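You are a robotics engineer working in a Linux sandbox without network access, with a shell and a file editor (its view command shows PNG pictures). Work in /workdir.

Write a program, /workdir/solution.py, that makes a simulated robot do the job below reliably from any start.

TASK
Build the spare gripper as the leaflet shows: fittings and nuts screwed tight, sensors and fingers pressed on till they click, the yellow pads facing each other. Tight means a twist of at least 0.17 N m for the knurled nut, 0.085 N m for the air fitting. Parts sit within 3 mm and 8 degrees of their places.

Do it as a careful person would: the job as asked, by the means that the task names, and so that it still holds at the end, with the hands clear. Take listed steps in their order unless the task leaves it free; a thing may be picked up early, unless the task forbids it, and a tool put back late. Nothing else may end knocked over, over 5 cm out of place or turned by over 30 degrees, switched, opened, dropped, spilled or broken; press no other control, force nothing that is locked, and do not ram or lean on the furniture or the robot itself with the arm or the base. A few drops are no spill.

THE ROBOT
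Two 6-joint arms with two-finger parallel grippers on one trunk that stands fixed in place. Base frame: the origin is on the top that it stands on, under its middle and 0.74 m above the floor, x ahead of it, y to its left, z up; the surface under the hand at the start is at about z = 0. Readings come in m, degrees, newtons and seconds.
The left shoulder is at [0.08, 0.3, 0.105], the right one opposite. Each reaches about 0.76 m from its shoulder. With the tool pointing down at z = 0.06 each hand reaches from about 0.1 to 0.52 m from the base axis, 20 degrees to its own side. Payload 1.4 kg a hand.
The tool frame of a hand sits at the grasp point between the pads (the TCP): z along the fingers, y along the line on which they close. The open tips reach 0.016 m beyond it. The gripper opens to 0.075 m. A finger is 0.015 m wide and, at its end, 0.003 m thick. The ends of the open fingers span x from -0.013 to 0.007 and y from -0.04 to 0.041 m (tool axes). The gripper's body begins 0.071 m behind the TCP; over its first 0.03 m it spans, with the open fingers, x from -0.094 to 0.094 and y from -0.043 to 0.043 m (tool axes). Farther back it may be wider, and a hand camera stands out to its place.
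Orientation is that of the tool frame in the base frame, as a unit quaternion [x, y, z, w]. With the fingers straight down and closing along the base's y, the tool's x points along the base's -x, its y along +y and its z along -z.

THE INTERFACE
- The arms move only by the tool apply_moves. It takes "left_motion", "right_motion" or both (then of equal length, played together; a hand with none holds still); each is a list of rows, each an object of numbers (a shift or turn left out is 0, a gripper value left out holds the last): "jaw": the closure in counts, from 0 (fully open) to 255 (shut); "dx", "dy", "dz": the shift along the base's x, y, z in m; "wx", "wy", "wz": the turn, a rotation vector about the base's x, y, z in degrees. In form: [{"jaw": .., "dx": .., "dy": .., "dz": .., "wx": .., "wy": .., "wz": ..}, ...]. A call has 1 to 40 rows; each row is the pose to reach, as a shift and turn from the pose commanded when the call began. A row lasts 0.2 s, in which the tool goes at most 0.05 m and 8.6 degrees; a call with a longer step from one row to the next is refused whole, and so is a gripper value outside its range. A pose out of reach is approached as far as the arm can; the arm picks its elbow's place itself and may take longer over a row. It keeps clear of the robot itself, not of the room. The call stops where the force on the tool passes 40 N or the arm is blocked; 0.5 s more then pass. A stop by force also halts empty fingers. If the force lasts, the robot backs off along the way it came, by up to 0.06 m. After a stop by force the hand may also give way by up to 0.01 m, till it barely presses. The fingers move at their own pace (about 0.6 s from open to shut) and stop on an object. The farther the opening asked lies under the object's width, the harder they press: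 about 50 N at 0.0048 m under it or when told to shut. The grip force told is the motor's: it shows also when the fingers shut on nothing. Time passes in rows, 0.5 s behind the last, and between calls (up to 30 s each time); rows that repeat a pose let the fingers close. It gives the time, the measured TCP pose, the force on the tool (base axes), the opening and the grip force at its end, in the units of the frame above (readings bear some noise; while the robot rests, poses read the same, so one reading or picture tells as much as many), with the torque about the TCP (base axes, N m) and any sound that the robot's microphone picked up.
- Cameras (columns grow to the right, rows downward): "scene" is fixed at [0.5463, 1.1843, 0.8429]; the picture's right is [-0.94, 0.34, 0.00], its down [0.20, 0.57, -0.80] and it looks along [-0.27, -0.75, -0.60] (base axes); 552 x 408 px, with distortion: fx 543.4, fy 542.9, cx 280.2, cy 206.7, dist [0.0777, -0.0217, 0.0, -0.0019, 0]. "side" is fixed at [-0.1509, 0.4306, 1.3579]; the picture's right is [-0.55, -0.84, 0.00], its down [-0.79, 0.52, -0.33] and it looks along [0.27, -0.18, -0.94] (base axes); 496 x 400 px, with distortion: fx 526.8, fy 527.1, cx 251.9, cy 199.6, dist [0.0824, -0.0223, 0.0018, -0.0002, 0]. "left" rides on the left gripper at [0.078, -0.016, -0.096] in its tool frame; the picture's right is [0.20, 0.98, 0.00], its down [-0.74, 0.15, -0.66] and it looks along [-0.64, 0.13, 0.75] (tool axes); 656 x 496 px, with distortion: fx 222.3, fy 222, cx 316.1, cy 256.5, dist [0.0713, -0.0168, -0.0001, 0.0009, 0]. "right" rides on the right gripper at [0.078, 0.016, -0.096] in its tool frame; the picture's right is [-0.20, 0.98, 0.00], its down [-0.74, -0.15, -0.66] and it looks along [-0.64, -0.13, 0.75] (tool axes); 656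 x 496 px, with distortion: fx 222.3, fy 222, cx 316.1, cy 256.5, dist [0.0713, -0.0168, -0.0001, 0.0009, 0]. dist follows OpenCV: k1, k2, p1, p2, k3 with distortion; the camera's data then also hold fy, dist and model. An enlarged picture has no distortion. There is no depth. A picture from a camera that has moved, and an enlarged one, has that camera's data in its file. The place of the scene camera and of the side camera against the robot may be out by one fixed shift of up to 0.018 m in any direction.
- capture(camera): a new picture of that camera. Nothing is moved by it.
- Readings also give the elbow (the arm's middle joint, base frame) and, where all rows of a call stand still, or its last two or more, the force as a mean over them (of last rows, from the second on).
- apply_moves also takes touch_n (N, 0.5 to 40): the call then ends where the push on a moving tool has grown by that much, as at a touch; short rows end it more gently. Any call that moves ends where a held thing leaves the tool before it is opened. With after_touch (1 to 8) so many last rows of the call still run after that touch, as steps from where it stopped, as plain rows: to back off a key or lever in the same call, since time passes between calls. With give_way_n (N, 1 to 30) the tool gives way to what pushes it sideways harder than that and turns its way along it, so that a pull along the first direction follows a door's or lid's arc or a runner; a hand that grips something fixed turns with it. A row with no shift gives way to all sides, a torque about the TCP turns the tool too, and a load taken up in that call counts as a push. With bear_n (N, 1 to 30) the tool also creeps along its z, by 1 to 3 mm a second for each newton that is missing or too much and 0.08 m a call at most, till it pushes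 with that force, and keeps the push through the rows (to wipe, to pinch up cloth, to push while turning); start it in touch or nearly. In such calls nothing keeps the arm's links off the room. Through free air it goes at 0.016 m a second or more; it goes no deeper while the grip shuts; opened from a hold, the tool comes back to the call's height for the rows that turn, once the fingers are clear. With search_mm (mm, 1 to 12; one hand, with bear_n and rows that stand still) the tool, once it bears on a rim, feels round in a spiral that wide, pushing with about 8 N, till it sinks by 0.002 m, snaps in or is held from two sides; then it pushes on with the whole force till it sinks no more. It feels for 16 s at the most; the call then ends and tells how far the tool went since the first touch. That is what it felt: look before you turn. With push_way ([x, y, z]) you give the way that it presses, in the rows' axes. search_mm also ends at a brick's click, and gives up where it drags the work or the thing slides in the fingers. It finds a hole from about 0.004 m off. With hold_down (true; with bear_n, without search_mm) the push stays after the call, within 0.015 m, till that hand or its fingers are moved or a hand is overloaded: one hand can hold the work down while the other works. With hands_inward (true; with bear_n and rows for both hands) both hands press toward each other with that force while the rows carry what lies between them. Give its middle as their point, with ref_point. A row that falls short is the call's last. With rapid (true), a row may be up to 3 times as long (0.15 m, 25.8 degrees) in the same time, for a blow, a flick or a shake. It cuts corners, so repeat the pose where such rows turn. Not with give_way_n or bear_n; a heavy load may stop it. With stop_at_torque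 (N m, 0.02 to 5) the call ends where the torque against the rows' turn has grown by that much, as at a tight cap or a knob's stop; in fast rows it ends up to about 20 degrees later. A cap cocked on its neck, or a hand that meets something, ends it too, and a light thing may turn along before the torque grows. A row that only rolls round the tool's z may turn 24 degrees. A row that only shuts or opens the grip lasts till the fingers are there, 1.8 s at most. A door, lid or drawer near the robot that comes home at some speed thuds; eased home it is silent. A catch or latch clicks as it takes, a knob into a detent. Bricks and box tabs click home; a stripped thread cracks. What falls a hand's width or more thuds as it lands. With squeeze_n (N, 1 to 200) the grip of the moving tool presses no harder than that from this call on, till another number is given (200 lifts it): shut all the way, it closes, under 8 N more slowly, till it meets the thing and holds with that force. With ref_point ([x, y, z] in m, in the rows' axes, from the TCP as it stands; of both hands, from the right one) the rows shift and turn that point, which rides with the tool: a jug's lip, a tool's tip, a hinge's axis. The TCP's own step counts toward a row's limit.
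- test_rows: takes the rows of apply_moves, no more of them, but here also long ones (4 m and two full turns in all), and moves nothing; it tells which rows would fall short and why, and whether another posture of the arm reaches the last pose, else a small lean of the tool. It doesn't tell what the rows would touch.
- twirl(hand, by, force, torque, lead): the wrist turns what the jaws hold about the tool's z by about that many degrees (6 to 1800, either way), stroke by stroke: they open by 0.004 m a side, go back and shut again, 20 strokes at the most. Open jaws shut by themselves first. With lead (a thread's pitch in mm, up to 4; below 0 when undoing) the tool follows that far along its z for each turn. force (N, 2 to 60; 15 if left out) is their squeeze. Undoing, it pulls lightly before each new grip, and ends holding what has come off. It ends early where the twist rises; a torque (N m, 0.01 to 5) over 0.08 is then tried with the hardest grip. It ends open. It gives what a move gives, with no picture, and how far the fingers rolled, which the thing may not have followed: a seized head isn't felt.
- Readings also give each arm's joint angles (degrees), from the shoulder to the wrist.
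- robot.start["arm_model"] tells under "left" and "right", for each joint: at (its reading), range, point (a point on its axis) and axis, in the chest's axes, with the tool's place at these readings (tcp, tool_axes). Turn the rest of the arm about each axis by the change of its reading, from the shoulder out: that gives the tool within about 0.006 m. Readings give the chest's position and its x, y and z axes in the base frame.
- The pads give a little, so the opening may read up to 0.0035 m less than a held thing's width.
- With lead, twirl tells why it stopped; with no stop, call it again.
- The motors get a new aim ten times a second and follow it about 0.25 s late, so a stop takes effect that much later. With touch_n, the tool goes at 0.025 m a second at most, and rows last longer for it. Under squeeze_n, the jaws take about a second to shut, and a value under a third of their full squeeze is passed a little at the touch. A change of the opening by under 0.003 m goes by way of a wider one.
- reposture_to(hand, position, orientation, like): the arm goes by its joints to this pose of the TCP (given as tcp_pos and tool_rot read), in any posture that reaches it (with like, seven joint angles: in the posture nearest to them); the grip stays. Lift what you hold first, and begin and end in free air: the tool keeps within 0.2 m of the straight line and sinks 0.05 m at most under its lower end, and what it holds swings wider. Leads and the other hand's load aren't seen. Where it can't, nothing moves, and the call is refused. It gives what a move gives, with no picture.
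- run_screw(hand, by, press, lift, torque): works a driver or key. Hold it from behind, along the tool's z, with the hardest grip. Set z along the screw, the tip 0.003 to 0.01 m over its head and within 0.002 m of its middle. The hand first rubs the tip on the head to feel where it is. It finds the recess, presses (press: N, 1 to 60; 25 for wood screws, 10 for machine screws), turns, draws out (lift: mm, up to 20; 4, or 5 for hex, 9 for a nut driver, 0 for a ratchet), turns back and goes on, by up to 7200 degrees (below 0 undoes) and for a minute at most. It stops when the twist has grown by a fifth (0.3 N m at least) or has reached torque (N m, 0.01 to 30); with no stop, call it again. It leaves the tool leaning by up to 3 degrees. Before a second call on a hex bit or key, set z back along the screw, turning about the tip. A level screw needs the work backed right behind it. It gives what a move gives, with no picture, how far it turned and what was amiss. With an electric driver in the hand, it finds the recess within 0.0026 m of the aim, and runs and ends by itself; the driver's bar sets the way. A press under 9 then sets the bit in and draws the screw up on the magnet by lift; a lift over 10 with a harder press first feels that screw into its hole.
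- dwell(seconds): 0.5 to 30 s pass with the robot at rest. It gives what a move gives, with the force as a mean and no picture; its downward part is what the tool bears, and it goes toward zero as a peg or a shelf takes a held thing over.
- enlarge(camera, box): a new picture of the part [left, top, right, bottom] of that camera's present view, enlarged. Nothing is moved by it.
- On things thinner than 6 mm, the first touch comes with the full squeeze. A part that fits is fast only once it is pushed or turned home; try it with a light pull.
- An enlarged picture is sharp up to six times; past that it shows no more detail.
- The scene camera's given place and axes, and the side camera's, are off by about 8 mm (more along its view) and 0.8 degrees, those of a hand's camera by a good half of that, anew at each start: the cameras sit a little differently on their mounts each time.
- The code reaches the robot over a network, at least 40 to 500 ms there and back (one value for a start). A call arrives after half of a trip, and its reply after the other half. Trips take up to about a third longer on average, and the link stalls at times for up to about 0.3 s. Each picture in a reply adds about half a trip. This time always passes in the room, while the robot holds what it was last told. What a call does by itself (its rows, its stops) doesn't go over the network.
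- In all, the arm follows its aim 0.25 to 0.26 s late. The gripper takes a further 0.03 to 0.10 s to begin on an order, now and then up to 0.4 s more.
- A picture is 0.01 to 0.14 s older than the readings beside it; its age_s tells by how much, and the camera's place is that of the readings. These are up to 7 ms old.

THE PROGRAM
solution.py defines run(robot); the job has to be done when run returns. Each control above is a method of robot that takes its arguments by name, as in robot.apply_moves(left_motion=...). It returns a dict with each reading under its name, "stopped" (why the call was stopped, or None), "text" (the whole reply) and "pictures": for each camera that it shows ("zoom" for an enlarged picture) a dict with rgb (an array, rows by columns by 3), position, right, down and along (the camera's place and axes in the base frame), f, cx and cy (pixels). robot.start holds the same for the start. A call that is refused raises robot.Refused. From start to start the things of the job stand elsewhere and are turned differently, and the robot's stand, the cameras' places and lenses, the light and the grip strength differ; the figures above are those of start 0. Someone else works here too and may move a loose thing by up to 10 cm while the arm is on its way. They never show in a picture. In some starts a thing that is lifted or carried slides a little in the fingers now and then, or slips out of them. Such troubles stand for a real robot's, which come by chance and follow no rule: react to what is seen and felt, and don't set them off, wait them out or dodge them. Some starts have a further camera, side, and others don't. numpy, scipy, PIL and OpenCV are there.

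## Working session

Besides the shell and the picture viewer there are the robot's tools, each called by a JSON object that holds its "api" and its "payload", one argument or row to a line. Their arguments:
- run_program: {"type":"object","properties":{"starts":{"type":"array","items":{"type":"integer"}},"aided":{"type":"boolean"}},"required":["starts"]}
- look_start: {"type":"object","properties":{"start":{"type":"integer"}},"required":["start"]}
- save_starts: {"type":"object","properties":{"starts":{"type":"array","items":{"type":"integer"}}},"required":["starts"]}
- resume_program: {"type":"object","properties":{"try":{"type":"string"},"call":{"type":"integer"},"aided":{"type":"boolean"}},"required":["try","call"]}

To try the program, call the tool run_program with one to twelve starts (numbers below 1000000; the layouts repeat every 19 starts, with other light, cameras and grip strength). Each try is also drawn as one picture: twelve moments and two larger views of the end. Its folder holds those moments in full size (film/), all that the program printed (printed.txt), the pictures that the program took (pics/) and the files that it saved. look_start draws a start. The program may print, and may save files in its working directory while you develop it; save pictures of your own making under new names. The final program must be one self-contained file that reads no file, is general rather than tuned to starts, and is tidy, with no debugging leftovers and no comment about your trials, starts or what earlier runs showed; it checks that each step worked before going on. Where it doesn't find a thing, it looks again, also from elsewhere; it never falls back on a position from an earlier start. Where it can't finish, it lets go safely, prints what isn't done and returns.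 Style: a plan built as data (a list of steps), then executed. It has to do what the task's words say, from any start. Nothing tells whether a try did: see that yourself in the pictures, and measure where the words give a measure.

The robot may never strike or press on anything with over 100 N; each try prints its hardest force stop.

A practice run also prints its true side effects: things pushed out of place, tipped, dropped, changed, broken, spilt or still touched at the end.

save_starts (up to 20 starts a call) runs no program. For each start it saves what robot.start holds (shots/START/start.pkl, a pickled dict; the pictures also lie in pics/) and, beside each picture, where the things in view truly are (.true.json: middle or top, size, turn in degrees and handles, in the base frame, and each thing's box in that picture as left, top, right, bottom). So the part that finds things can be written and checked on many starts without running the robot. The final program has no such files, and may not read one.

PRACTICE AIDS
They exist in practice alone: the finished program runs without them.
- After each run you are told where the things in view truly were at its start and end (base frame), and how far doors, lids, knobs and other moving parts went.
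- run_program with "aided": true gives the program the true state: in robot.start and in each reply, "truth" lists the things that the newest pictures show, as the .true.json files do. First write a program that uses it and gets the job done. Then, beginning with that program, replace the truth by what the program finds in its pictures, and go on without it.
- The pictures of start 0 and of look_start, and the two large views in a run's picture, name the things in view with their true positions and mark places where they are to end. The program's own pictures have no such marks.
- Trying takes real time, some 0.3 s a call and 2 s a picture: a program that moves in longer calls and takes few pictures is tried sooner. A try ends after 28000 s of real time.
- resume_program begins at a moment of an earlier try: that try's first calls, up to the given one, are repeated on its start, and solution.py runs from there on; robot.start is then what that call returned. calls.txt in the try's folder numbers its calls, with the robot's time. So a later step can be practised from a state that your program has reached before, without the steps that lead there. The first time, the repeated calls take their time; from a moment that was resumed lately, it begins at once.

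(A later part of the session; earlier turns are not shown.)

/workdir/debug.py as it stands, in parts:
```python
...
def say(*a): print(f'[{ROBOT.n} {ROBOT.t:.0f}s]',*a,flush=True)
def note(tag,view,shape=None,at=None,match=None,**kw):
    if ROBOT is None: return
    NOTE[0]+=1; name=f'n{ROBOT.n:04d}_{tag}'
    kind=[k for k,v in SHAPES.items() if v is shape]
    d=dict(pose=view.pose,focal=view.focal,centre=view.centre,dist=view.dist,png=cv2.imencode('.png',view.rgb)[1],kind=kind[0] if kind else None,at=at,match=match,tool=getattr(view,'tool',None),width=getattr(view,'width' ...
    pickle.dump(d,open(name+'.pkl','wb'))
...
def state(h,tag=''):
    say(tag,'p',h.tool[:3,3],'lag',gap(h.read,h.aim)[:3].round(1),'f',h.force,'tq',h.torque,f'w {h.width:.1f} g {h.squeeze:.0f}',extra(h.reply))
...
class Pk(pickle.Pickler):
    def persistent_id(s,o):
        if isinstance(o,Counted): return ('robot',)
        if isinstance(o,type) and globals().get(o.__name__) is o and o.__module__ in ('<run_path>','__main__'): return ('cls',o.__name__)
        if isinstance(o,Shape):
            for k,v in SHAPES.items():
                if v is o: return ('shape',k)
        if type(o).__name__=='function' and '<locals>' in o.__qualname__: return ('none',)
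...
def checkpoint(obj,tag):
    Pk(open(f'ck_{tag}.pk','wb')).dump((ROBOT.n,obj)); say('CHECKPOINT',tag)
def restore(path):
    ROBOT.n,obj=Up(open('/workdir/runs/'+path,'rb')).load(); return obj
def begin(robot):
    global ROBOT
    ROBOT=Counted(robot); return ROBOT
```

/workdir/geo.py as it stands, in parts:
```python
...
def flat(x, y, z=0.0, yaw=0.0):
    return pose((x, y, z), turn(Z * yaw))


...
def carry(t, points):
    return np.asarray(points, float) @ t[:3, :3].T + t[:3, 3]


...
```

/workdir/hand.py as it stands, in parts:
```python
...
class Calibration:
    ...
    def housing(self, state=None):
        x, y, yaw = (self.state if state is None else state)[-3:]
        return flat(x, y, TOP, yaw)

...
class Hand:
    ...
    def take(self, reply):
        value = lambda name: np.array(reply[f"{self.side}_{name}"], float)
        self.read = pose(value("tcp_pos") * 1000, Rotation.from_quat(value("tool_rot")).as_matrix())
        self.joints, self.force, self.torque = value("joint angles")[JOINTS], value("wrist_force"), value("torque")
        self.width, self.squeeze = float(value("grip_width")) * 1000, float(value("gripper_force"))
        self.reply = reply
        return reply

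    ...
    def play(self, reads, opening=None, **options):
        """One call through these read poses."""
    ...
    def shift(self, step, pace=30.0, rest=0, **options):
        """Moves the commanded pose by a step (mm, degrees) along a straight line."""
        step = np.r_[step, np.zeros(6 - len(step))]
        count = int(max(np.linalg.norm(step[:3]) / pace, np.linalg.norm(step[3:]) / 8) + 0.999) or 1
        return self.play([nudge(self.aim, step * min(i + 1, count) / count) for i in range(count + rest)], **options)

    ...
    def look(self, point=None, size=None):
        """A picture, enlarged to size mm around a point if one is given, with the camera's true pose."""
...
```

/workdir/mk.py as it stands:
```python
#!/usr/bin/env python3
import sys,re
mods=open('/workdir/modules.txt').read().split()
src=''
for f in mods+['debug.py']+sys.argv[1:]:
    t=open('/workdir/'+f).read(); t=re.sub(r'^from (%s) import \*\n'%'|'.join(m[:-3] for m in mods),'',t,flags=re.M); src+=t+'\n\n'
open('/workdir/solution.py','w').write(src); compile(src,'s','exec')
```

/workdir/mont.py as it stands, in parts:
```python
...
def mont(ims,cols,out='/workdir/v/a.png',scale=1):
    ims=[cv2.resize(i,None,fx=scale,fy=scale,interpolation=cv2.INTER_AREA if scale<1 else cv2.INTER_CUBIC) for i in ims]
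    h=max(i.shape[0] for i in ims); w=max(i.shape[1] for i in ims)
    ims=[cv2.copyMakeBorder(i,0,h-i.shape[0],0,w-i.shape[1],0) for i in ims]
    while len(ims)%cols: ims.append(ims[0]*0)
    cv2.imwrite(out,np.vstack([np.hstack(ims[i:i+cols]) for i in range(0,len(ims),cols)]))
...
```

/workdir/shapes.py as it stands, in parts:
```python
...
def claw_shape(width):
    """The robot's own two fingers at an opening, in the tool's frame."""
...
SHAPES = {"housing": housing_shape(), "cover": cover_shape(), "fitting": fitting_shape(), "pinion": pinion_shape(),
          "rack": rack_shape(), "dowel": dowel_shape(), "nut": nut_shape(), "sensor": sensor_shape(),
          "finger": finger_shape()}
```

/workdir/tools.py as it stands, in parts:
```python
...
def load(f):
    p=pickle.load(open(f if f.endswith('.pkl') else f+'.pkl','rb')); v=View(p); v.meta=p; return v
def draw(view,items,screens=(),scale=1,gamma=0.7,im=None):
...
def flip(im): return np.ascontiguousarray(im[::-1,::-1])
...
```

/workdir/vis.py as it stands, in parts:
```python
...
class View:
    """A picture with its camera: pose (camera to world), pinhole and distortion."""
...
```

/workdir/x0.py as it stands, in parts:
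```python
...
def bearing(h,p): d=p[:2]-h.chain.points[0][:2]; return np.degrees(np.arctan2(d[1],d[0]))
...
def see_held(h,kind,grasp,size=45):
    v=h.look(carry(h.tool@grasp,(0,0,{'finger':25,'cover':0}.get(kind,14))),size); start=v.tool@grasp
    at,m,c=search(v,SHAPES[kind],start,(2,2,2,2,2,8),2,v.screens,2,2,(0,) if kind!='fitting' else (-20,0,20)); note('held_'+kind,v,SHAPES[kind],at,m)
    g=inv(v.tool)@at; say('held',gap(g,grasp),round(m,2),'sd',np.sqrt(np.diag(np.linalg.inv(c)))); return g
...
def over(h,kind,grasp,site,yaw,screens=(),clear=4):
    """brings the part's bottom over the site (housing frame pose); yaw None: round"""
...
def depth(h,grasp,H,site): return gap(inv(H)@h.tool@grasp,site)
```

```bash
cd /workdir; cat > x1.py <<'E'
def run(robot):
    robot=begin(robot); W=restore('008_start2/ck_picked.pk')
    h=W['hands']['right']; T=W['T']; g=W['g']
    site=flat(25,-53.9); H=over(h,'fitting',g,site,bearing(h,carry(W['cal'].housing(),site[:3,3]))+50); W['H']=H; checkpoint(W,'over')
    for i in range(8): h.shift([0,0,0]); say(depth(h,g,H,site),h.joints)
    for i in range(3): h.take(robot.dwell(seconds=1)); say('dwell',depth(h,g,H,site),h.joints)
    h.shift([0,0,-14],pace=2,touch_n=6); state(h,'down'); say(depth(h,g,H,site)); see_held(h,'fitting',g)
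    h.play([h.aim]*5,bear_n=8); state(h,'bear'); say(depth(h,g,H,site)); see_held(h,'fitting',g); checkpoint(W,'in')
    for i in range(2):
        h.take(robot.twirl(hand='right',by=1500,force=15,torque=0.12,lead=1.0)); h.aim=h.read; state(h,'twirl'); say(depth(h,g,H,site)); note('tw',h.look(carry(H@site,(0,0,15)),60))
        say([t for t in robot.truth if t['name'] in('air fitting','gripper housing')])
    h.shift([0,0,20]); note('end',h.look(carry(H@site,(0,0,15)),60))
E
./mk.py x0.py x1.py
cat > show.py <<'E'
#!/usr/bin/env python3
import sys; sys.path.insert(0,'/workdir')
from tools import *; from shapes import *
def loadn(f):
    d=pickle.load(open(f,'rb')); v=View.__new__(View); v.rgb=cv2.imdecode(d['png'],1); v.pose=d['pose']; v.focal=d['focal']; v.centre=d['centre']; v.dist=d['dist']; v._tones={}; v.d=d
    v.tool=d['tool']; v.width=d['width']; v.screens=[(claw_shape(d['width']),d['tool'],0.6)] if d['tool'] is not None else []; return v
if __name__=='__main__':
    cols=int(sys.argv[1]); sc=float(sys.argv[2]); ims=[]
    for f in sys.argv[3:]:
        v=loadn(f); d=v.d; im=draw(v,[(SHAPES[d['kind']],d['at'])] if d['kind'] and d['at'] is not None else [],v.screens,gamma=0.6)
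        if d['side']: im=flip(im)
        cv2.putText(im,f.split('/')[-1][1:-4]+(f" {d['match']:.2f}" if d['match'] else ''),(5,int(14/sc)),0,0.45/sc,(0,255,255),max(1,int(1/sc+.5))); ims.append(im)
    mont(ims,cols,scale=sc)
E
chmod +x show.py
```

```text
(no output)
```

{"api": "resume_program", "payload": {
  "try": "008_start2",
  "call": 46,
  "aided": true
}}

```text
start 2: the program ran to its end; ended at 226 s after 35 calls; force stops 0; side effects: none; picture: runs/009_start2/film.png
truly, at the start (base frame, m): gripper housing middle [0.276, 0.004, 0.03], turned 73.0 degrees; pinion middle [0.405, -0.069, 0.013], turned 113.0 degrees; gripper cover middle [0.405, 0.227, 0.016], turned -85.0 degrees; toothed jaw middle [0.197, 0.245, 0.018], turned 4.0 degrees; dowel pin middle [0.174, -0.221, 0.014], turned -32.0 degrees; toothed jaw middle [0.457, 0.39, 0.018], turned 141.0 degrees; dowel pin middle [0.363, -0.371, 0.014], turned 20.0 degrees; gripper finger middle [0.239, 0.156, 0.034], turned 162.0 degrees; knurled nut middle [0.307, -0.135, 0.009], turned 35.0 degrees; air fitting middle [0.304, -0.191, 0.018], turned 103.0 degrees; jaw sensor middle [0.263, -0.267, 0.024], turned -92.0 degrees; gripper finger middle [0.304, 0.294, 0.034], turned -160.0 degrees; knurled nut middle [0.587, -0.25, 0.009], turned -50.0 degrees; air fitting middle [0.195, -0.32, 0.018], turned 110.0 degrees; jaw sensor middle [0.311, -0.308, 0.024], turned -47.0 degrees; pin holder middle [0.4, -0.304, 0.013], turned -110.0 degrees
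truly, at the end (base frame, m): gripper housing middle [0.276, 0.004, 0.03], turned 73.0 degrees; pinion middle [0.405, -0.069, 0.013], turned 113.0 degrees; gripper cover middle [0.405, 0.227, 0.016], turned -85.0 degrees; toothed jaw middle [0.197, 0.245, 0.018], turned 4.0 degrees; dowel pin middle [0.174, -0.221, 0.014], turned -32.0 degrees; toothed jaw middle [0.457, 0.39, 0.018], turned 141.0 degrees; dowel pin middle [0.363, -0.371, 0.014], turned 20.0 degrees; gripper finger middle [0.239, 0.156, 0.034], turned 162.0 degrees; knurled nut middle [0.307, -0.135, 0.009], turned 35.0 degrees; air fitting middle [0.337, 0.009, 0.056], turned 45.0 degrees; jaw sensor middle [0.263, -0.267, 0.024], turned -92.0 degrees; gripper finger middle [0.304, 0.294, 0.034], turned -160.0 degrees; knurled nut middle [0.587, -0.25, 0.009], turned -50.0 degrees; air fitting middle [0.195, -0.32, 0.018], turned 110.0 degrees; jaw sensor middle [0.311, -0.308, 0.024], turned -47.0 degrees; cover rest middle [0.405, 0.227, 0.006], turned -85.0 degrees
22   4.01   0.2   -0.07 104.27] [ 52.1  40.3  61.1  78.8  88.2 -47.4]
[67 76s] [ -0.26   0.21   4.02   0.2   -0.07 104.27] [ 52.1  40.2  61.1  78.8  88.2 -47.4]
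[68 76s] [ -0.26   0.21   4.02   0.2   -0.07 104.27] [ 52.1  40.2  61.1  78.8  88.2 -47.4]
[69 78s] dwell [ -0.26   0.21   4.02   0.2   -0.07 104.27] [ 52.1  40.2  61.1  78.8  88.2 -47.4]
[70 80s] dwell [ -0.36   0.19   4.12   0.2   -0.07 104.27] [ 52.1  40.2  61.1  78.8  88.2 -47.4]
[71 81s] dwell [ -0.36   0.19   4.12   0.2   -0.07 104.27] [ 52.1  40.2  61.1  78.8  88.2 -47.4]
[72 82s] down p [332.32  10.46  68.46] lag [0. 0. 0.] f [-0.2 -0.8 -0.5] tq [-0.03 -0.05 -0.08] w 18.6 g 51 stopped in row 4 (right hand): the force on the tool changed by as much as was asked; the commanded pose now lies on the row's line, as far along as the tool got
[72 82s] [ -1.51  -0.15  -0.37   0.2   -0.07 104.11]
[73 82s] held [-0.08  0.2   0.14 -0.29  0.26  1.58] 0.63 sd [0.05 0.08 0.11 0.1  0.1  0.24]
[74 85s] bear p [333.06  11.05  66.5 ] lag [0. 0. 0.] f [0.8 1.5 5.1] tq [-0.01  0.02 -0.02] w 18.6 g 51 
[74 85s] [ -0.22  -0.83  -2.34  -0.93  -0.5  104.26]
[75 85s] held [-0.01  0.17  0.03 -0.23  0.22  1.84] 0.62 sd [0.05 0.08 0.11 0.1  0.1  0.24]
[75 85s] CHECKPOINT in
[76 149s] twirl p [337.56   4.45  53.46] lag [0. 0. 0.] f [ 0.1 -0.1  0.3] tq [ 0.06 -0.04  0.01] w 74.8 g 0 fingers rolled: 152.0 | strokes: 4
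[76 149s] [ -4.65  -5.21 -15.37   3.61  -0.59 -72.13]
[77 149s] [{'name': 'gripper housing', 'centre': [0.276, 0.004, 0.03], 'size': [0.17, 0.133, 0.06], 'yaw': 73.0, 'tilt': 0, 'foot_top_z': [0.0, 0.06]}, {'name': 'air fitting', 'centre': [0.334, 0.008, 0.056], 'size': [0.021, 0.018, 0.036], 'yaw': 31.0, 'tilt': 0, 'foot_top_z': [0.038, 0.074]}, {'name': 'air fitting', 'centre': [0.195, -0.32, 0.018], 'size': [0.021, 0.018, 0.036], 'yaw': 110.0, 'tilt': 0, 'foot_top_z': [0.0, 0.036]}]
[78 225s] twirl p [340.21  -0.93  53.42] lag [0. 0. 0.] f [ 0.2 -0.9  0. ] tq [ 0.01  0.   -0.01] w 75.0 g 0 fingers rolled: 3.0 | strokes: 3
[78 225s] [ -9.32  -8.61 -15.41   4.41   0.75 -73.19]
[79 225s] [{'name': 'gripper housing', 'centre': [0.276, 0.004, 0.03], 'size': [0.17, 0.133, 0.06], 'yaw': 73.0, 'tilt': 0, 'foot_top_z': [0.0, 0.06]}, {'name': 'air fitting', 'centre': [0.337, 0.009, 0.056], 'size': [0.021, 0.018, 0.036], 'yaw': 45.0, 'tilt': 0, 'foot_top_z': [0.038, 0.074]}, {'name': 'air fitting', 'centre': [0.195, -0.32, 0.018], 'size': [0.021, 0.018, 0.036], 'yaw': 110.0, 'tilt': 0, 'foot_top_z': [0.0, 0.036]}]
```

```bash
cd /workdir; head -12 runs/009_start2/printed.txt; ./show.py 4 0.65 runs/009_start2/n*.pkl
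```

```text
[49 62s] housing [ 0.23 -1.1   1.28 -0.22 -0.18  0.06] 0.73 3.2
[57 68s] settled [0.56 0.38 0.44 0.24 0.06 0.05]
[58 68s] housing [ 0.45 -0.22  0.16 -0.05 -0.67 -0.44] 0.64 6.2
[60 70s] settled [ 0.09  0.07 -0.12  0.05 -0.18  0.01]
[60 70s] CHECKPOINT over
[61 71s] [ -0.28   0.22   4.01   0.2   -0.07 104.27] [ 52.1  40.3  61.1  78.8  88.2 -47.4]
[62 72s] [ -0.28   0.22   4.01   0.2   -0.07 104.27] [ 52.1  40.3  61.1  78.8  88.2 -47.4]
[63 72s] [ -0.28   0.22   4.01   0.2   -0.07 104.27] [ 52.1  40.3  61.1  78.8  88.2 -47.4]
[64 73s] [ -0.28   0.22   4.01   0.2   -0.07 104.27] [ 52.1  40.3  61.1  78.8  88.2 -47.4]
[65 74s] [ -0.28   0.22   4.01   0.2   -0.07 104.27] [ 52.1  40.3  61.1  78.8  88.2 -47.4]
[66 75s] [ -0.28   0.22   4.01   0.2   -0.07 104.27] [ 52.1  40.3  61.1  78.8  88.2 -47.4]
[67 76s] [ -0.26   0.21   4.02   0.2   -0.07 104.27] [ 52.1  40.2  61.1  78.8  88.2 -47.4]
```

View /workdir/v/a.png

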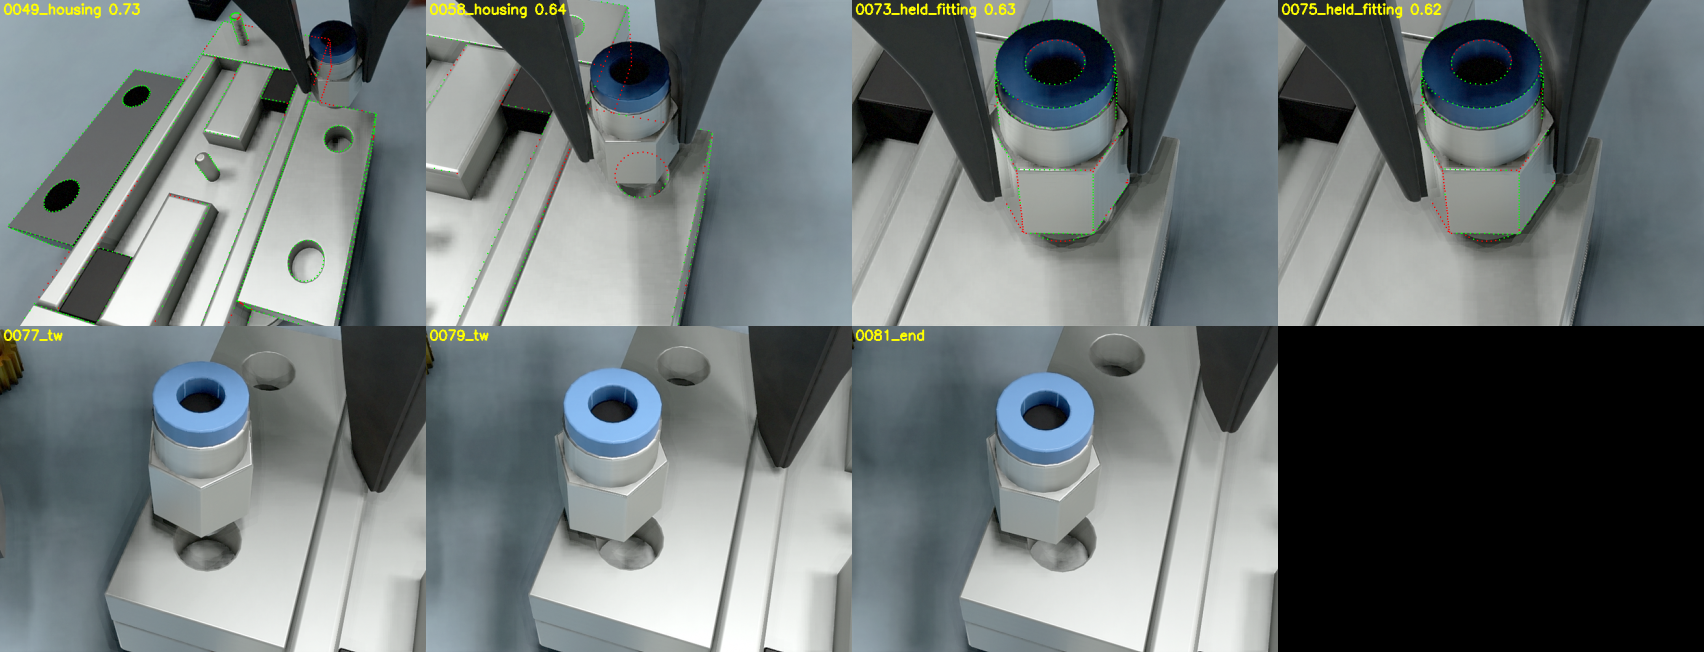

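```bash
cd /workdir && ls && cat modules.txt && cat mk.py
```

```text
arm.py
cal1.py
cal2.py
cam.py
debug.py
dev.py
e1.py
fc.py
ff.py
ff2.py
fh.pkl
fh.py
fh2.pkl
fh2.py
fp.py
geo.py
hand.py
kin.py
mk.py
mk.sh
modules.txt
mont.py
pg.pkl
pg.py
pics
rect.py
runs
shapes.py
shots
show.py
solution.py
start0
tools.py
truth.py
v
vis.py
x0.py
x1.py
geo.py vis.py shapes.py arm.py hand.py
#!/usr/bin/env python3
import sys,re
mods=open('/workdir/modules.txt').read().split()
src=''
for f in mods+['debug.py']+sys.argv[1:]:
    t=open('/workdir/'+f).read(); t=re.sub(r'^from (%s) import \*\n'%'|'.join(m[:-3] for m in mods),'',t,flags=re.M); src+=t+'\n\n'
open('/workdir/solution.py','w').write(src); compile(src,'s','exec')
```

```bash
cd /workdir && cat geo.py vis.py shapes.py
```

```text
import cv2
import numpy as np
from scipy.spatial import ConvexHull
from scipy.spatial.transform import Rotation

X, Y, Z = np.eye(3)


def unit(v):
    return np.asarray(v, float) / max(np.linalg.norm(v), 1e-12)


def turn(vector):
    """Rotation matrix of a rotation vector in degrees."""
    return cv2.Rodrigues(np.radians(np.asarray(vector, float)))[0]


def angles(rot):
    """Rotation vector in degrees of a rotation matrix."""
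    return np.degrees(Rotation.from_matrix(rot[:3, :3]).as_rotvec())


def pose(place=(0, 0, 0), rot=np.eye(3)):
    out = np.eye(4)
    out[:3, :3], out[:3, 3] = rot, place
    return out


def flat(x, y, z=0.0, yaw=0.0):
    return pose((x, y, z), turn(Z * yaw))


def inv(t):
    return pose(-t[:3, :3].T @ t[:3, 3], t[:3, :3].T)


def carry(t, points):
    return np.asarray(points, float) @ t[:3, :3].T + t[:3, 3]


def nudge(t, step):
    """The pose shifted by step[:3] and turned about its own origin by step[3:], in outer axes."""
    return pose(t[:3, 3] + step[:3], turn(step[3:]) @ t[:3, :3])


def gap(a, b):
    """The step that nudges pose b onto pose a."""
    return np.r_[a[:3, 3] - b[:3, 3], angles(a[:3, :3] @ b[:3, :3].T)]


def wrap(angle, period=360):
    return (angle + period / 2) % period - period / 2


def yaw_of(t):
    return np.degrees(np.arctan2(t[1, 0] - t[0, 1], t[0, 0] + t[1, 1]))


def squared(matrix):
    u, _, vt = np.linalg.svd(matrix)
    return u @ vt
from geo import *


class View:
    """A picture with its camera: pose (camera to world), pinhole and distortion."""

    def __init__(self, picture):
        self.rgb = picture.get("rgb")
        axes = np.array([picture["right"], picture["down"], picture["along"]], float).T
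        self.pose = pose(np.array(picture["position"]) * 1000, squared(axes))
        self.focal = np.array([picture["f"], picture.get("fy", picture["f"])])
        self.centre = np.array([picture["cx"], picture["cy"]])
        self.dist = np.array(picture.get("dist", np.zeros(5)), float)
        self._tones = {}

    def project(self, points):
        local = (np.asarray(points, float) - self.pose[:3, 3]) @ self.pose[:3, :3]
        xy = local[..., :2] / np.maximum(local[..., 2:], 1.0)
        r2 = np.minimum((xy ** 2).sum(-1, keepdims=True), 3.5)
        return xy * (1 + self.dist[0] * r2 + self.dist[1] * r2 ** 2) * self.focal + self.centre

    def ray(self, pixels):
        seen = xy = (np.asarray(pixels, float) - self.centre) / self.focal
        for _ in range(6):
            r2 = np.minimum((xy ** 2).sum(-1, keepdims=True), 3.5)
            xy = seen / (1 + self.dist[0] * r2 + self.dist[1] * r2 ** 2)
        return np.concatenate([xy, np.ones_like(xy[..., :1])], -1) @ self.pose[:3, :3].T

    def hit(self, pixels, height=0.0):
        ray = self.ray(pixels)
        return self.pose[:3, 3] + ray * (height - self.pose[2, 3]) / np.minimum(ray[..., 2:], -1e-3)

    def inside(self, pixels, margin=3):
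        rows, columns = self.rgb.shape[:2]
        return ((pixels >= margin) & (pixels < (columns - margin, rows - margin))).all(-1)

    def scale(self, point):
        """Pixels per mm at a point."""
        return self.focal[0] / ((point - self.pose[:3, 3]) @ self.pose[:3, 2])

    def tones(self, blur=1.0):
        """Log colours, so that contrast doesn't depend on the light."""
        if blur not in self._tones:
            smooth = cv2.GaussianBlur(self.rgb.astype(np.float32), (0, 0), blur)
            self._tones[blur] = np.log(smooth + 0.3 * np.median(self.rgb) + 5).astype(np.float32)
        return self._tones[blur]


def sample(image, pixels):
    pixels = np.asarray(pixels, np.float32)
    return cv2.remap(image, pixels[..., 0], pixels[..., 1], cv2.INTER_LINEAR, borderMode=cv2.BORDER_REPLICATE)


class Shape:
    """A part as the camera sees it: edges, round walls and convex solids that hide what is behind."""

    def __init__(self, step=1.5):
        self.step = step
        self.points, self.tangents = np.zeros((0, 3)), np.zeros((0, 3))
        self.walls, self.solids = [], []

    def edge(self, points, tangents):
        self.points = np.r_[self.points, points]
        self.tangents = np.r_[self.tangents, np.broadcast_to(tangents, np.shape(points))]
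        return self

    def line(self, a, b):
        a, b = np.array(a, float), np.array(b, float)
        count = max(2, int(np.linalg.norm(b - a) / self.step + 0.37))
        return self.edge(a + np.outer((np.arange(count) + 0.5) / count, b - a), unit(b - a))

    def loop(self, corners):
        for a, b in zip(corners, np.roll(corners, 1, 0)):
            self.line(a, b)
        return self

    def ring(self, radius, z, x=0.0, y=0.0):
        phi = np.linspace(0, 2 * np.pi, max(32, int(2 * np.pi * radius / self.step + 0.37)), endpoint=False)
        c, s = np.cos(phi), np.sin(phi)
        return self.edge(np.c_[x + radius * c, y + radius * s, z + 0 * c], np.c_[-s, c, 0 * c])

    def solid(self, corners):
        hull = ConvexHull(corners)
        self.solids.append((np.array(corners, float), np.unique(hull.equations.round(6), axis=0)))
        return self

    def block(self, x0, x1, y0, y1, z0, z1, edges=""):
        """A box; edges tells which of its top, bottom and side edges show."""
        plan = [(x0, y0), (x1, y0), (x1, y1), (x0, y1)]
        top, bottom = ([(x, y, z) for x, y in plan] for z in (z1, z0))
        if "t" in edges:
            self.loop(top)
        if "b" in edges:
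            self.loop(bottom)
        if "s" in edges:
            for a, b in zip(top, bottom):
                self.line(a, b)
        return self.solid(top + bottom)

    def barrel(self, radius, z0, z1, x=0.0, y=0.0, edges="s"):
        """An upright cylinder; edges as for a block."""
        if "t" in edges:
            self.ring(radius, z1, x, y)
        if "b" in edges:
            self.ring(radius, z0, x, y)
        if "s" in edges:
            count = max(2, int((z1 - z0) / self.step + 0.37))
            self.walls += [(x, y, z0 + (z1 - z0) * (i + 0.5) / count, radius) for i in range(count)]
        phi = np.linspace(0, 2 * np.pi, 16, endpoint=False)
        return self.solid([(x + radius * np.cos(p), y + radius * np.sin(p), z) for p in phi for z in (z0, z1)])

    def outline(self, eye):
        """All edge points and tangents, with those of the round walls as seen from eye."""
        if not self.walls:
            return self.points, self.tangents
        walls = np.array(self.walls)
        away = eye[:2] - walls[:, :2]
        bearing = np.arctan2(away[:, 1], away[:, 0])
        spread = np.arccos(np.clip(walls[:, 3] / np.linalg.norm(away, axis=1), 0, 1))
        rims = [walls[:, :3] + walls[:, 3:] * np.c_[np.cos(phi), np.sin(phi), 0 * phi]
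                for phi in (bearing - spread, bearing + spread)]
        return np.vstack([self.points] + rims), np.r_[self.tangents, np.tile(Z, (2 * len(walls), 1))]

    def hides(self, eye, points, grow=-0.25):
        """Which of the points lie behind or in a solid, each grown by so much."""
        hidden = np.zeros(len(points), bool)
        for _, planes in self.solids:
            room = -(planes[:, :3] @ eye + planes[:, 3] - grow)
            rate = (points - eye) @ planes[:, :3].T
            reach = room / np.where(np.abs(rate) < 1e-9, 1e-9, rate)
            enter = np.where(rate < 0, reach, 0).max(1)
            leave = np.where(rate >= 0, reach, 1).min(1)
            hidden |= enter < np.minimum(leave, 1)
        return hidden


class Edges:
    """The edges of a shape at a pose in one view, with the contrast found across each."""

    def __init__(self, view, shape, at, reach, screens=(), blur=1.0):
        eye = view.pose[:3, 3]
        local_eye = carry(inv(at), eye)
        points, tangents = shape.outline(local_eye)
        world = carry(at, points)
        pixels = view.project(world)
        along = view.project(carry(at, points + 0.1 * tangents)) - pixels
        length = np.linalg.norm(along, axis=1)
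        keep = view.inside(pixels) & (length > 0.02 * view.scale(at[:3, 3]))
        keep[keep] = ~shape.hides(local_eye, points[keep])
        for other, where, grow in screens:
            back = inv(where)
            keep[keep] = ~other.hides(carry(back, eye), carry(back, world[keep]), grow)
        self.view, self.keep, self.points, self.pixels = view, keep, points[keep], pixels[keep]
        along = along[keep] / length[keep, None]
        self.normals = along[:, ::-1] * (1, -1)
        self.offsets = np.arange(-reach, reach + 0.01, 0.5 * blur)
        self.contrast = np.zeros((len(along), len(self.offsets)))
        if len(along):
            steps = np.arange(-2, len(self.offsets) + 2) * 0.5 * blur - reach
            across = self.pixels[:, None] + steps[:, None] * self.normals[:, None]
            tones = sum(sample(view.tones(blur), across + k * blur * along[:, None]) for k in (-1.5, 0, 1.5)) / 3
            rise = np.sqrt(((tones[:, 3:] - tones[:, :-3]) ** 2).mean(-1))
            rise = (rise[:, 1:] + rise[:, :-1]) / 2
            self.peaks(rise)

    def peaks(self, rise):
        """Keeps the local maxima of the contrast, placed to a fraction of a step."""
        left, mid, right = rise[:, :-2], rise[:, 1:-1], rise[:, 2:]
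        top = (mid > left) & (mid >= right)
        shift = 0.5 * (right - left) / np.maximum(2 * mid - left - right, 1e-6)
        self.spots = self.offsets[1:-1] + np.where(top, shift, 0) * (self.offsets[1] - self.offsets[0])
        self.contrast = np.where(top, mid ** 2 / (mid ** 2 + 0.05 ** 2), 0)

    def offset(self, at):
        return ((self.view.project(carry(at, self.points)) - self.pixels) * self.normals).sum(1)

    def pull(self, now, width):
        """Where the picture's edges draw each point, and how firmly."""
        weight = self.contrast * np.exp(-0.5 * ((self.spots - now[:, None]) / width) ** 2)
        total = weight.sum(1)
        return (weight * self.spots).sum(1) / (total + 1e-9), total / (total + 0.3)

    def support(self, at, width=1.2):
        """For each point, how well a clear edge lies on it (0 to 1)."""
        return (self.contrast * np.exp(-0.5 * ((self.spots - self.offset(at)[:, None]) / width) ** 2)).max(1)


def fit(view, shape, start, spread, reach=4.0, screens=(), prior=None):
    """The pose near start whose edges match the picture, with its share of matched edges and its certainty.

    spread holds the expected error of the prior pose (mm and degrees, world axes); reach is the search width in mm.
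    """
    prior = start if prior is None else prior
    stiffness = np.diag(1 / np.asarray(spread, float) ** 2)
    at, width = start, max(reach * view.scale(start[:3, 3]) / 2, 1.5)
    while True:
        edges = Edges(view, shape, at, 3 * width + 2, screens, blur=2.0 if width > 8 else 1.0)
        if len(edges.points) < 10:
            return at, 0.0, stiffness
        base = edges.offset(at)
        slopes = np.array([edges.offset(nudge(at, 0.01 * e)) - base for e in np.eye(6)]).T / 0.01
        step, start_gap = np.zeros(6), gap(at, prior)
        for narrow in np.geomspace(1, 0.5, 6):
            now = slopes @ step
            goal, weight = edges.pull(now, max(width * narrow, 1.0))
            weight = weight / (max(width * narrow, 1.0) ** 2 + 1)
            certainty = slopes.T @ (slopes * weight[:, None]) + stiffness
            step += np.linalg.solve(certainty, slopes.T @ (weight * (goal - now)) - stiffness @ (start_gap + step))
        at = nudge(at, step)
        if width <= 1.5:
            return at, float(edges.support(at).mean()), certainty
        width = max(width / 2, 1.5)
from vis import *

TOP = 39.0  # height of the housing's top face; the housing's frame lies in that face


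def housing_shape():
    s = Shape(2.0).block(-85, 85, -33.9, 33.9, -27.4, -12, "b")
    s.loop([(-85, -33.9, 0), (85, -33.9, 0), (85, 33.9, 0), (-85, 33.9, 0)])
    s.block(-41.9, 41.9, -68.9, -33.9, -27.4, 0.2, "tsb").block(-39.9, 39.9, 33.9, 64, -27.4, 0.1, "tsb")
    for k in (1, -1):
        s.block(k * 58.2, k * 85, -33.9, 33.9, -12, 0).block(-58.2, 58.2, k * 25.2, k * 33.9, -12, 0)
        s.block(k * 15, k * 58.2, -9.5, 9.5, -12, -0.4).block(k * 38.35, k * 58.2, -k * 9.5, -k * 25.2, -12, -0.4, "t")
        s.line((k * 58.2, -33.9, 0), (k * 58.2, 33.9, 0)).line((-58.2, k * 25.2, 0), (58.2, k * 25.2, 0))
        s.line((k * 15, -9.5, -0.4), (k * 15, 9.5, -0.4)).line((k * 15, k * 9.5, -0.4), (k * 58.2, k * 9.5, -0.4))
        s.line((k * 85, 33.9, 0), (k * 85, 33.9, -27.4)).line((k * 85, -33.9, 0), (k * 85, -33.9, -27.4))
        s.ring(5.3, 0, k * 71.15, -k * 18).ring(6.55, 0.2, k * 25, -53.9).ring(6.4, 0.1, k * 25, 52.2)
        s.barrel(2.7, 0, 21.35, k * 71.2, k * 14.1, "st")
    return s.barrel(2.95, -12, 7)


def cover_shape():
    s = Shape(2.0).block(-85, 85, -27.9, 27.9, 0, 8, "tsb").ring(7.8, 8)
    for k in (1, -1):
        s.ring(5.7, 8, k * 71.2, -k * 18).ring(3.6, 8, k * 71.2, k * 14.1)
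        s.loop([(k * x, k * y, 8) for x, y in ((18.1, 10.7), (54.2, 10.7), (54.2, 24), (18.1, 24))])
    return s


def fitting_shape():
    s = Shape(0.7).barrel(6.3, 1.3, 8, edges="sb").barrel(8.27, 24.2, 32.3, edges="st")
    s.barrel(7.97, 32.3, 36, edges="st").ring(3.96, 36)
    corners = [(10.4 * np.cos(a), 10.4 * np.sin(a)) for a in np.arange(6) * np.pi / 3]
    for z in (8, 24.2):
        s.loop([(x, y, z) for x, y in corners])
    for x, y in corners:
        s.line((x, y, 8), (x, y, 24.2))
    return s.solid([(x, y, z) for x, y in corners for z in (8, 24.2)])


def pinion_shape():
    return Shape(0.7).barrel(6.9, 12, 26, edges="st").ring(3.3, 26).barrel(10.1, 0, 12, edges="sb")


def rack_shape():
    s = Shape(1.0).block(-38, 38, -7.2, 7.2, 0, 11.5, "tsb").block(-32.8, -19.2, -5.3, 5.3, 11.5, 21.5, "st")
    return s.block(-30.5, -21.5, -4.5, 4.5, 21.5, 35, "st").block(-29, -23, -3, 3, 35, 36, "t")


def dowel_shape():
    return Shape(0.6).barrel(5, 1.2, 26.7, edges="stb").ring(3.7, 28)


def nut_shape():
    return Shape(0.7).barrel(12.1, 6.3, 17.8, edges="stb").ring(3.4, 18).barrel(7.5, 0, 6.3)


def sensor_shape():
    s = Shape(0.7).barrel(5.95, 0.5, 17.6, edges="sb").barrel(7.95, 17.6, 38, edges="sb").ring(6.5, 40.3)
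    return s.barrel(4.6, 38, 47, edges="st").ring(3.6, 47)


def finger_shape():
    s = Shape(1.2).block(-10.15, 7.8, -18.5, 18.5, 0, 20.8, "tsb").block(7.8, 10.4, -1.95, 17.6, 40, 67, "tsb")
    root = [(-10.15, -2.9, 20.8), (7.8, -2.9, 20.8), (7.8, 18.6, 20.8), (-10.15, 18.6, 20.8)]
    tip = [(-2.7, -2.9, 68), (7.8, -2.9, 68), (7.8, 18.6, 68), (-2.7, 18.6, 68)]
    for a, b in zip(root, tip):
        s.line(a, b)
    return s.loop(tip).solid(root + tip)


def claw_shape(width):
    """The robot's own two fingers at an opening, in the tool's frame."""
    s = Shape(1.0)
    for k in (1, -1):
        def at(*corners):
            return [(x, k * (width / 2 + y), z) for x, y, z in corners]
        s.line(*at((6.5, 3.0, 11.1), (6.5, 7.4, -13.5))).line(*at((6.5, 7.4, -13.5), (6.5, 20.5, -45)))
        s.line(*at((6.5, -0.3, 11.1), (6.5, 2.7, -45))).line(*at((-6.1, -0.3, 12.75), (-43.2, 1.5, -30)))
        s.line(*at((6.7, -0.3, 12.8), (6.7, 3.0, 12.8)))
        s.solid(at((6.5, -0.3, 12.8), (6.5, 3, 12.8), (4, -0.3, 15), (-4, -0.3, 15), (-4, 3, 15),
                   (6.5, 7.4, -13.5), (6.5, 1, -13.5), (-29, 0.8, -13.5), (-29, 7.4, -13.5)))
        s.solid(at((6.5, 7.4, -13.5), (6.5, 1, -13.5), (-29, 0.8, -13.5), (-29, 7.4, -13.5),
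                   (6.5, 3, -52), (6.5, 23.5, -52), (-62, 2.5, -52), (-62, 23.5, -52)))
    return s.block(-94, 7, -50, 50, -100, -52)


SHAPES = {"housing": housing_shape(), "cover": cover_shape(), "fitting": fitting_shape(), "pinion": pinion_shape(),
          "rack": rack_shape(), "dowel": dowel_shape(), "nut": nut_shape(), "sensor": sensor_shape(),
          "finger": finger_shape()}
```

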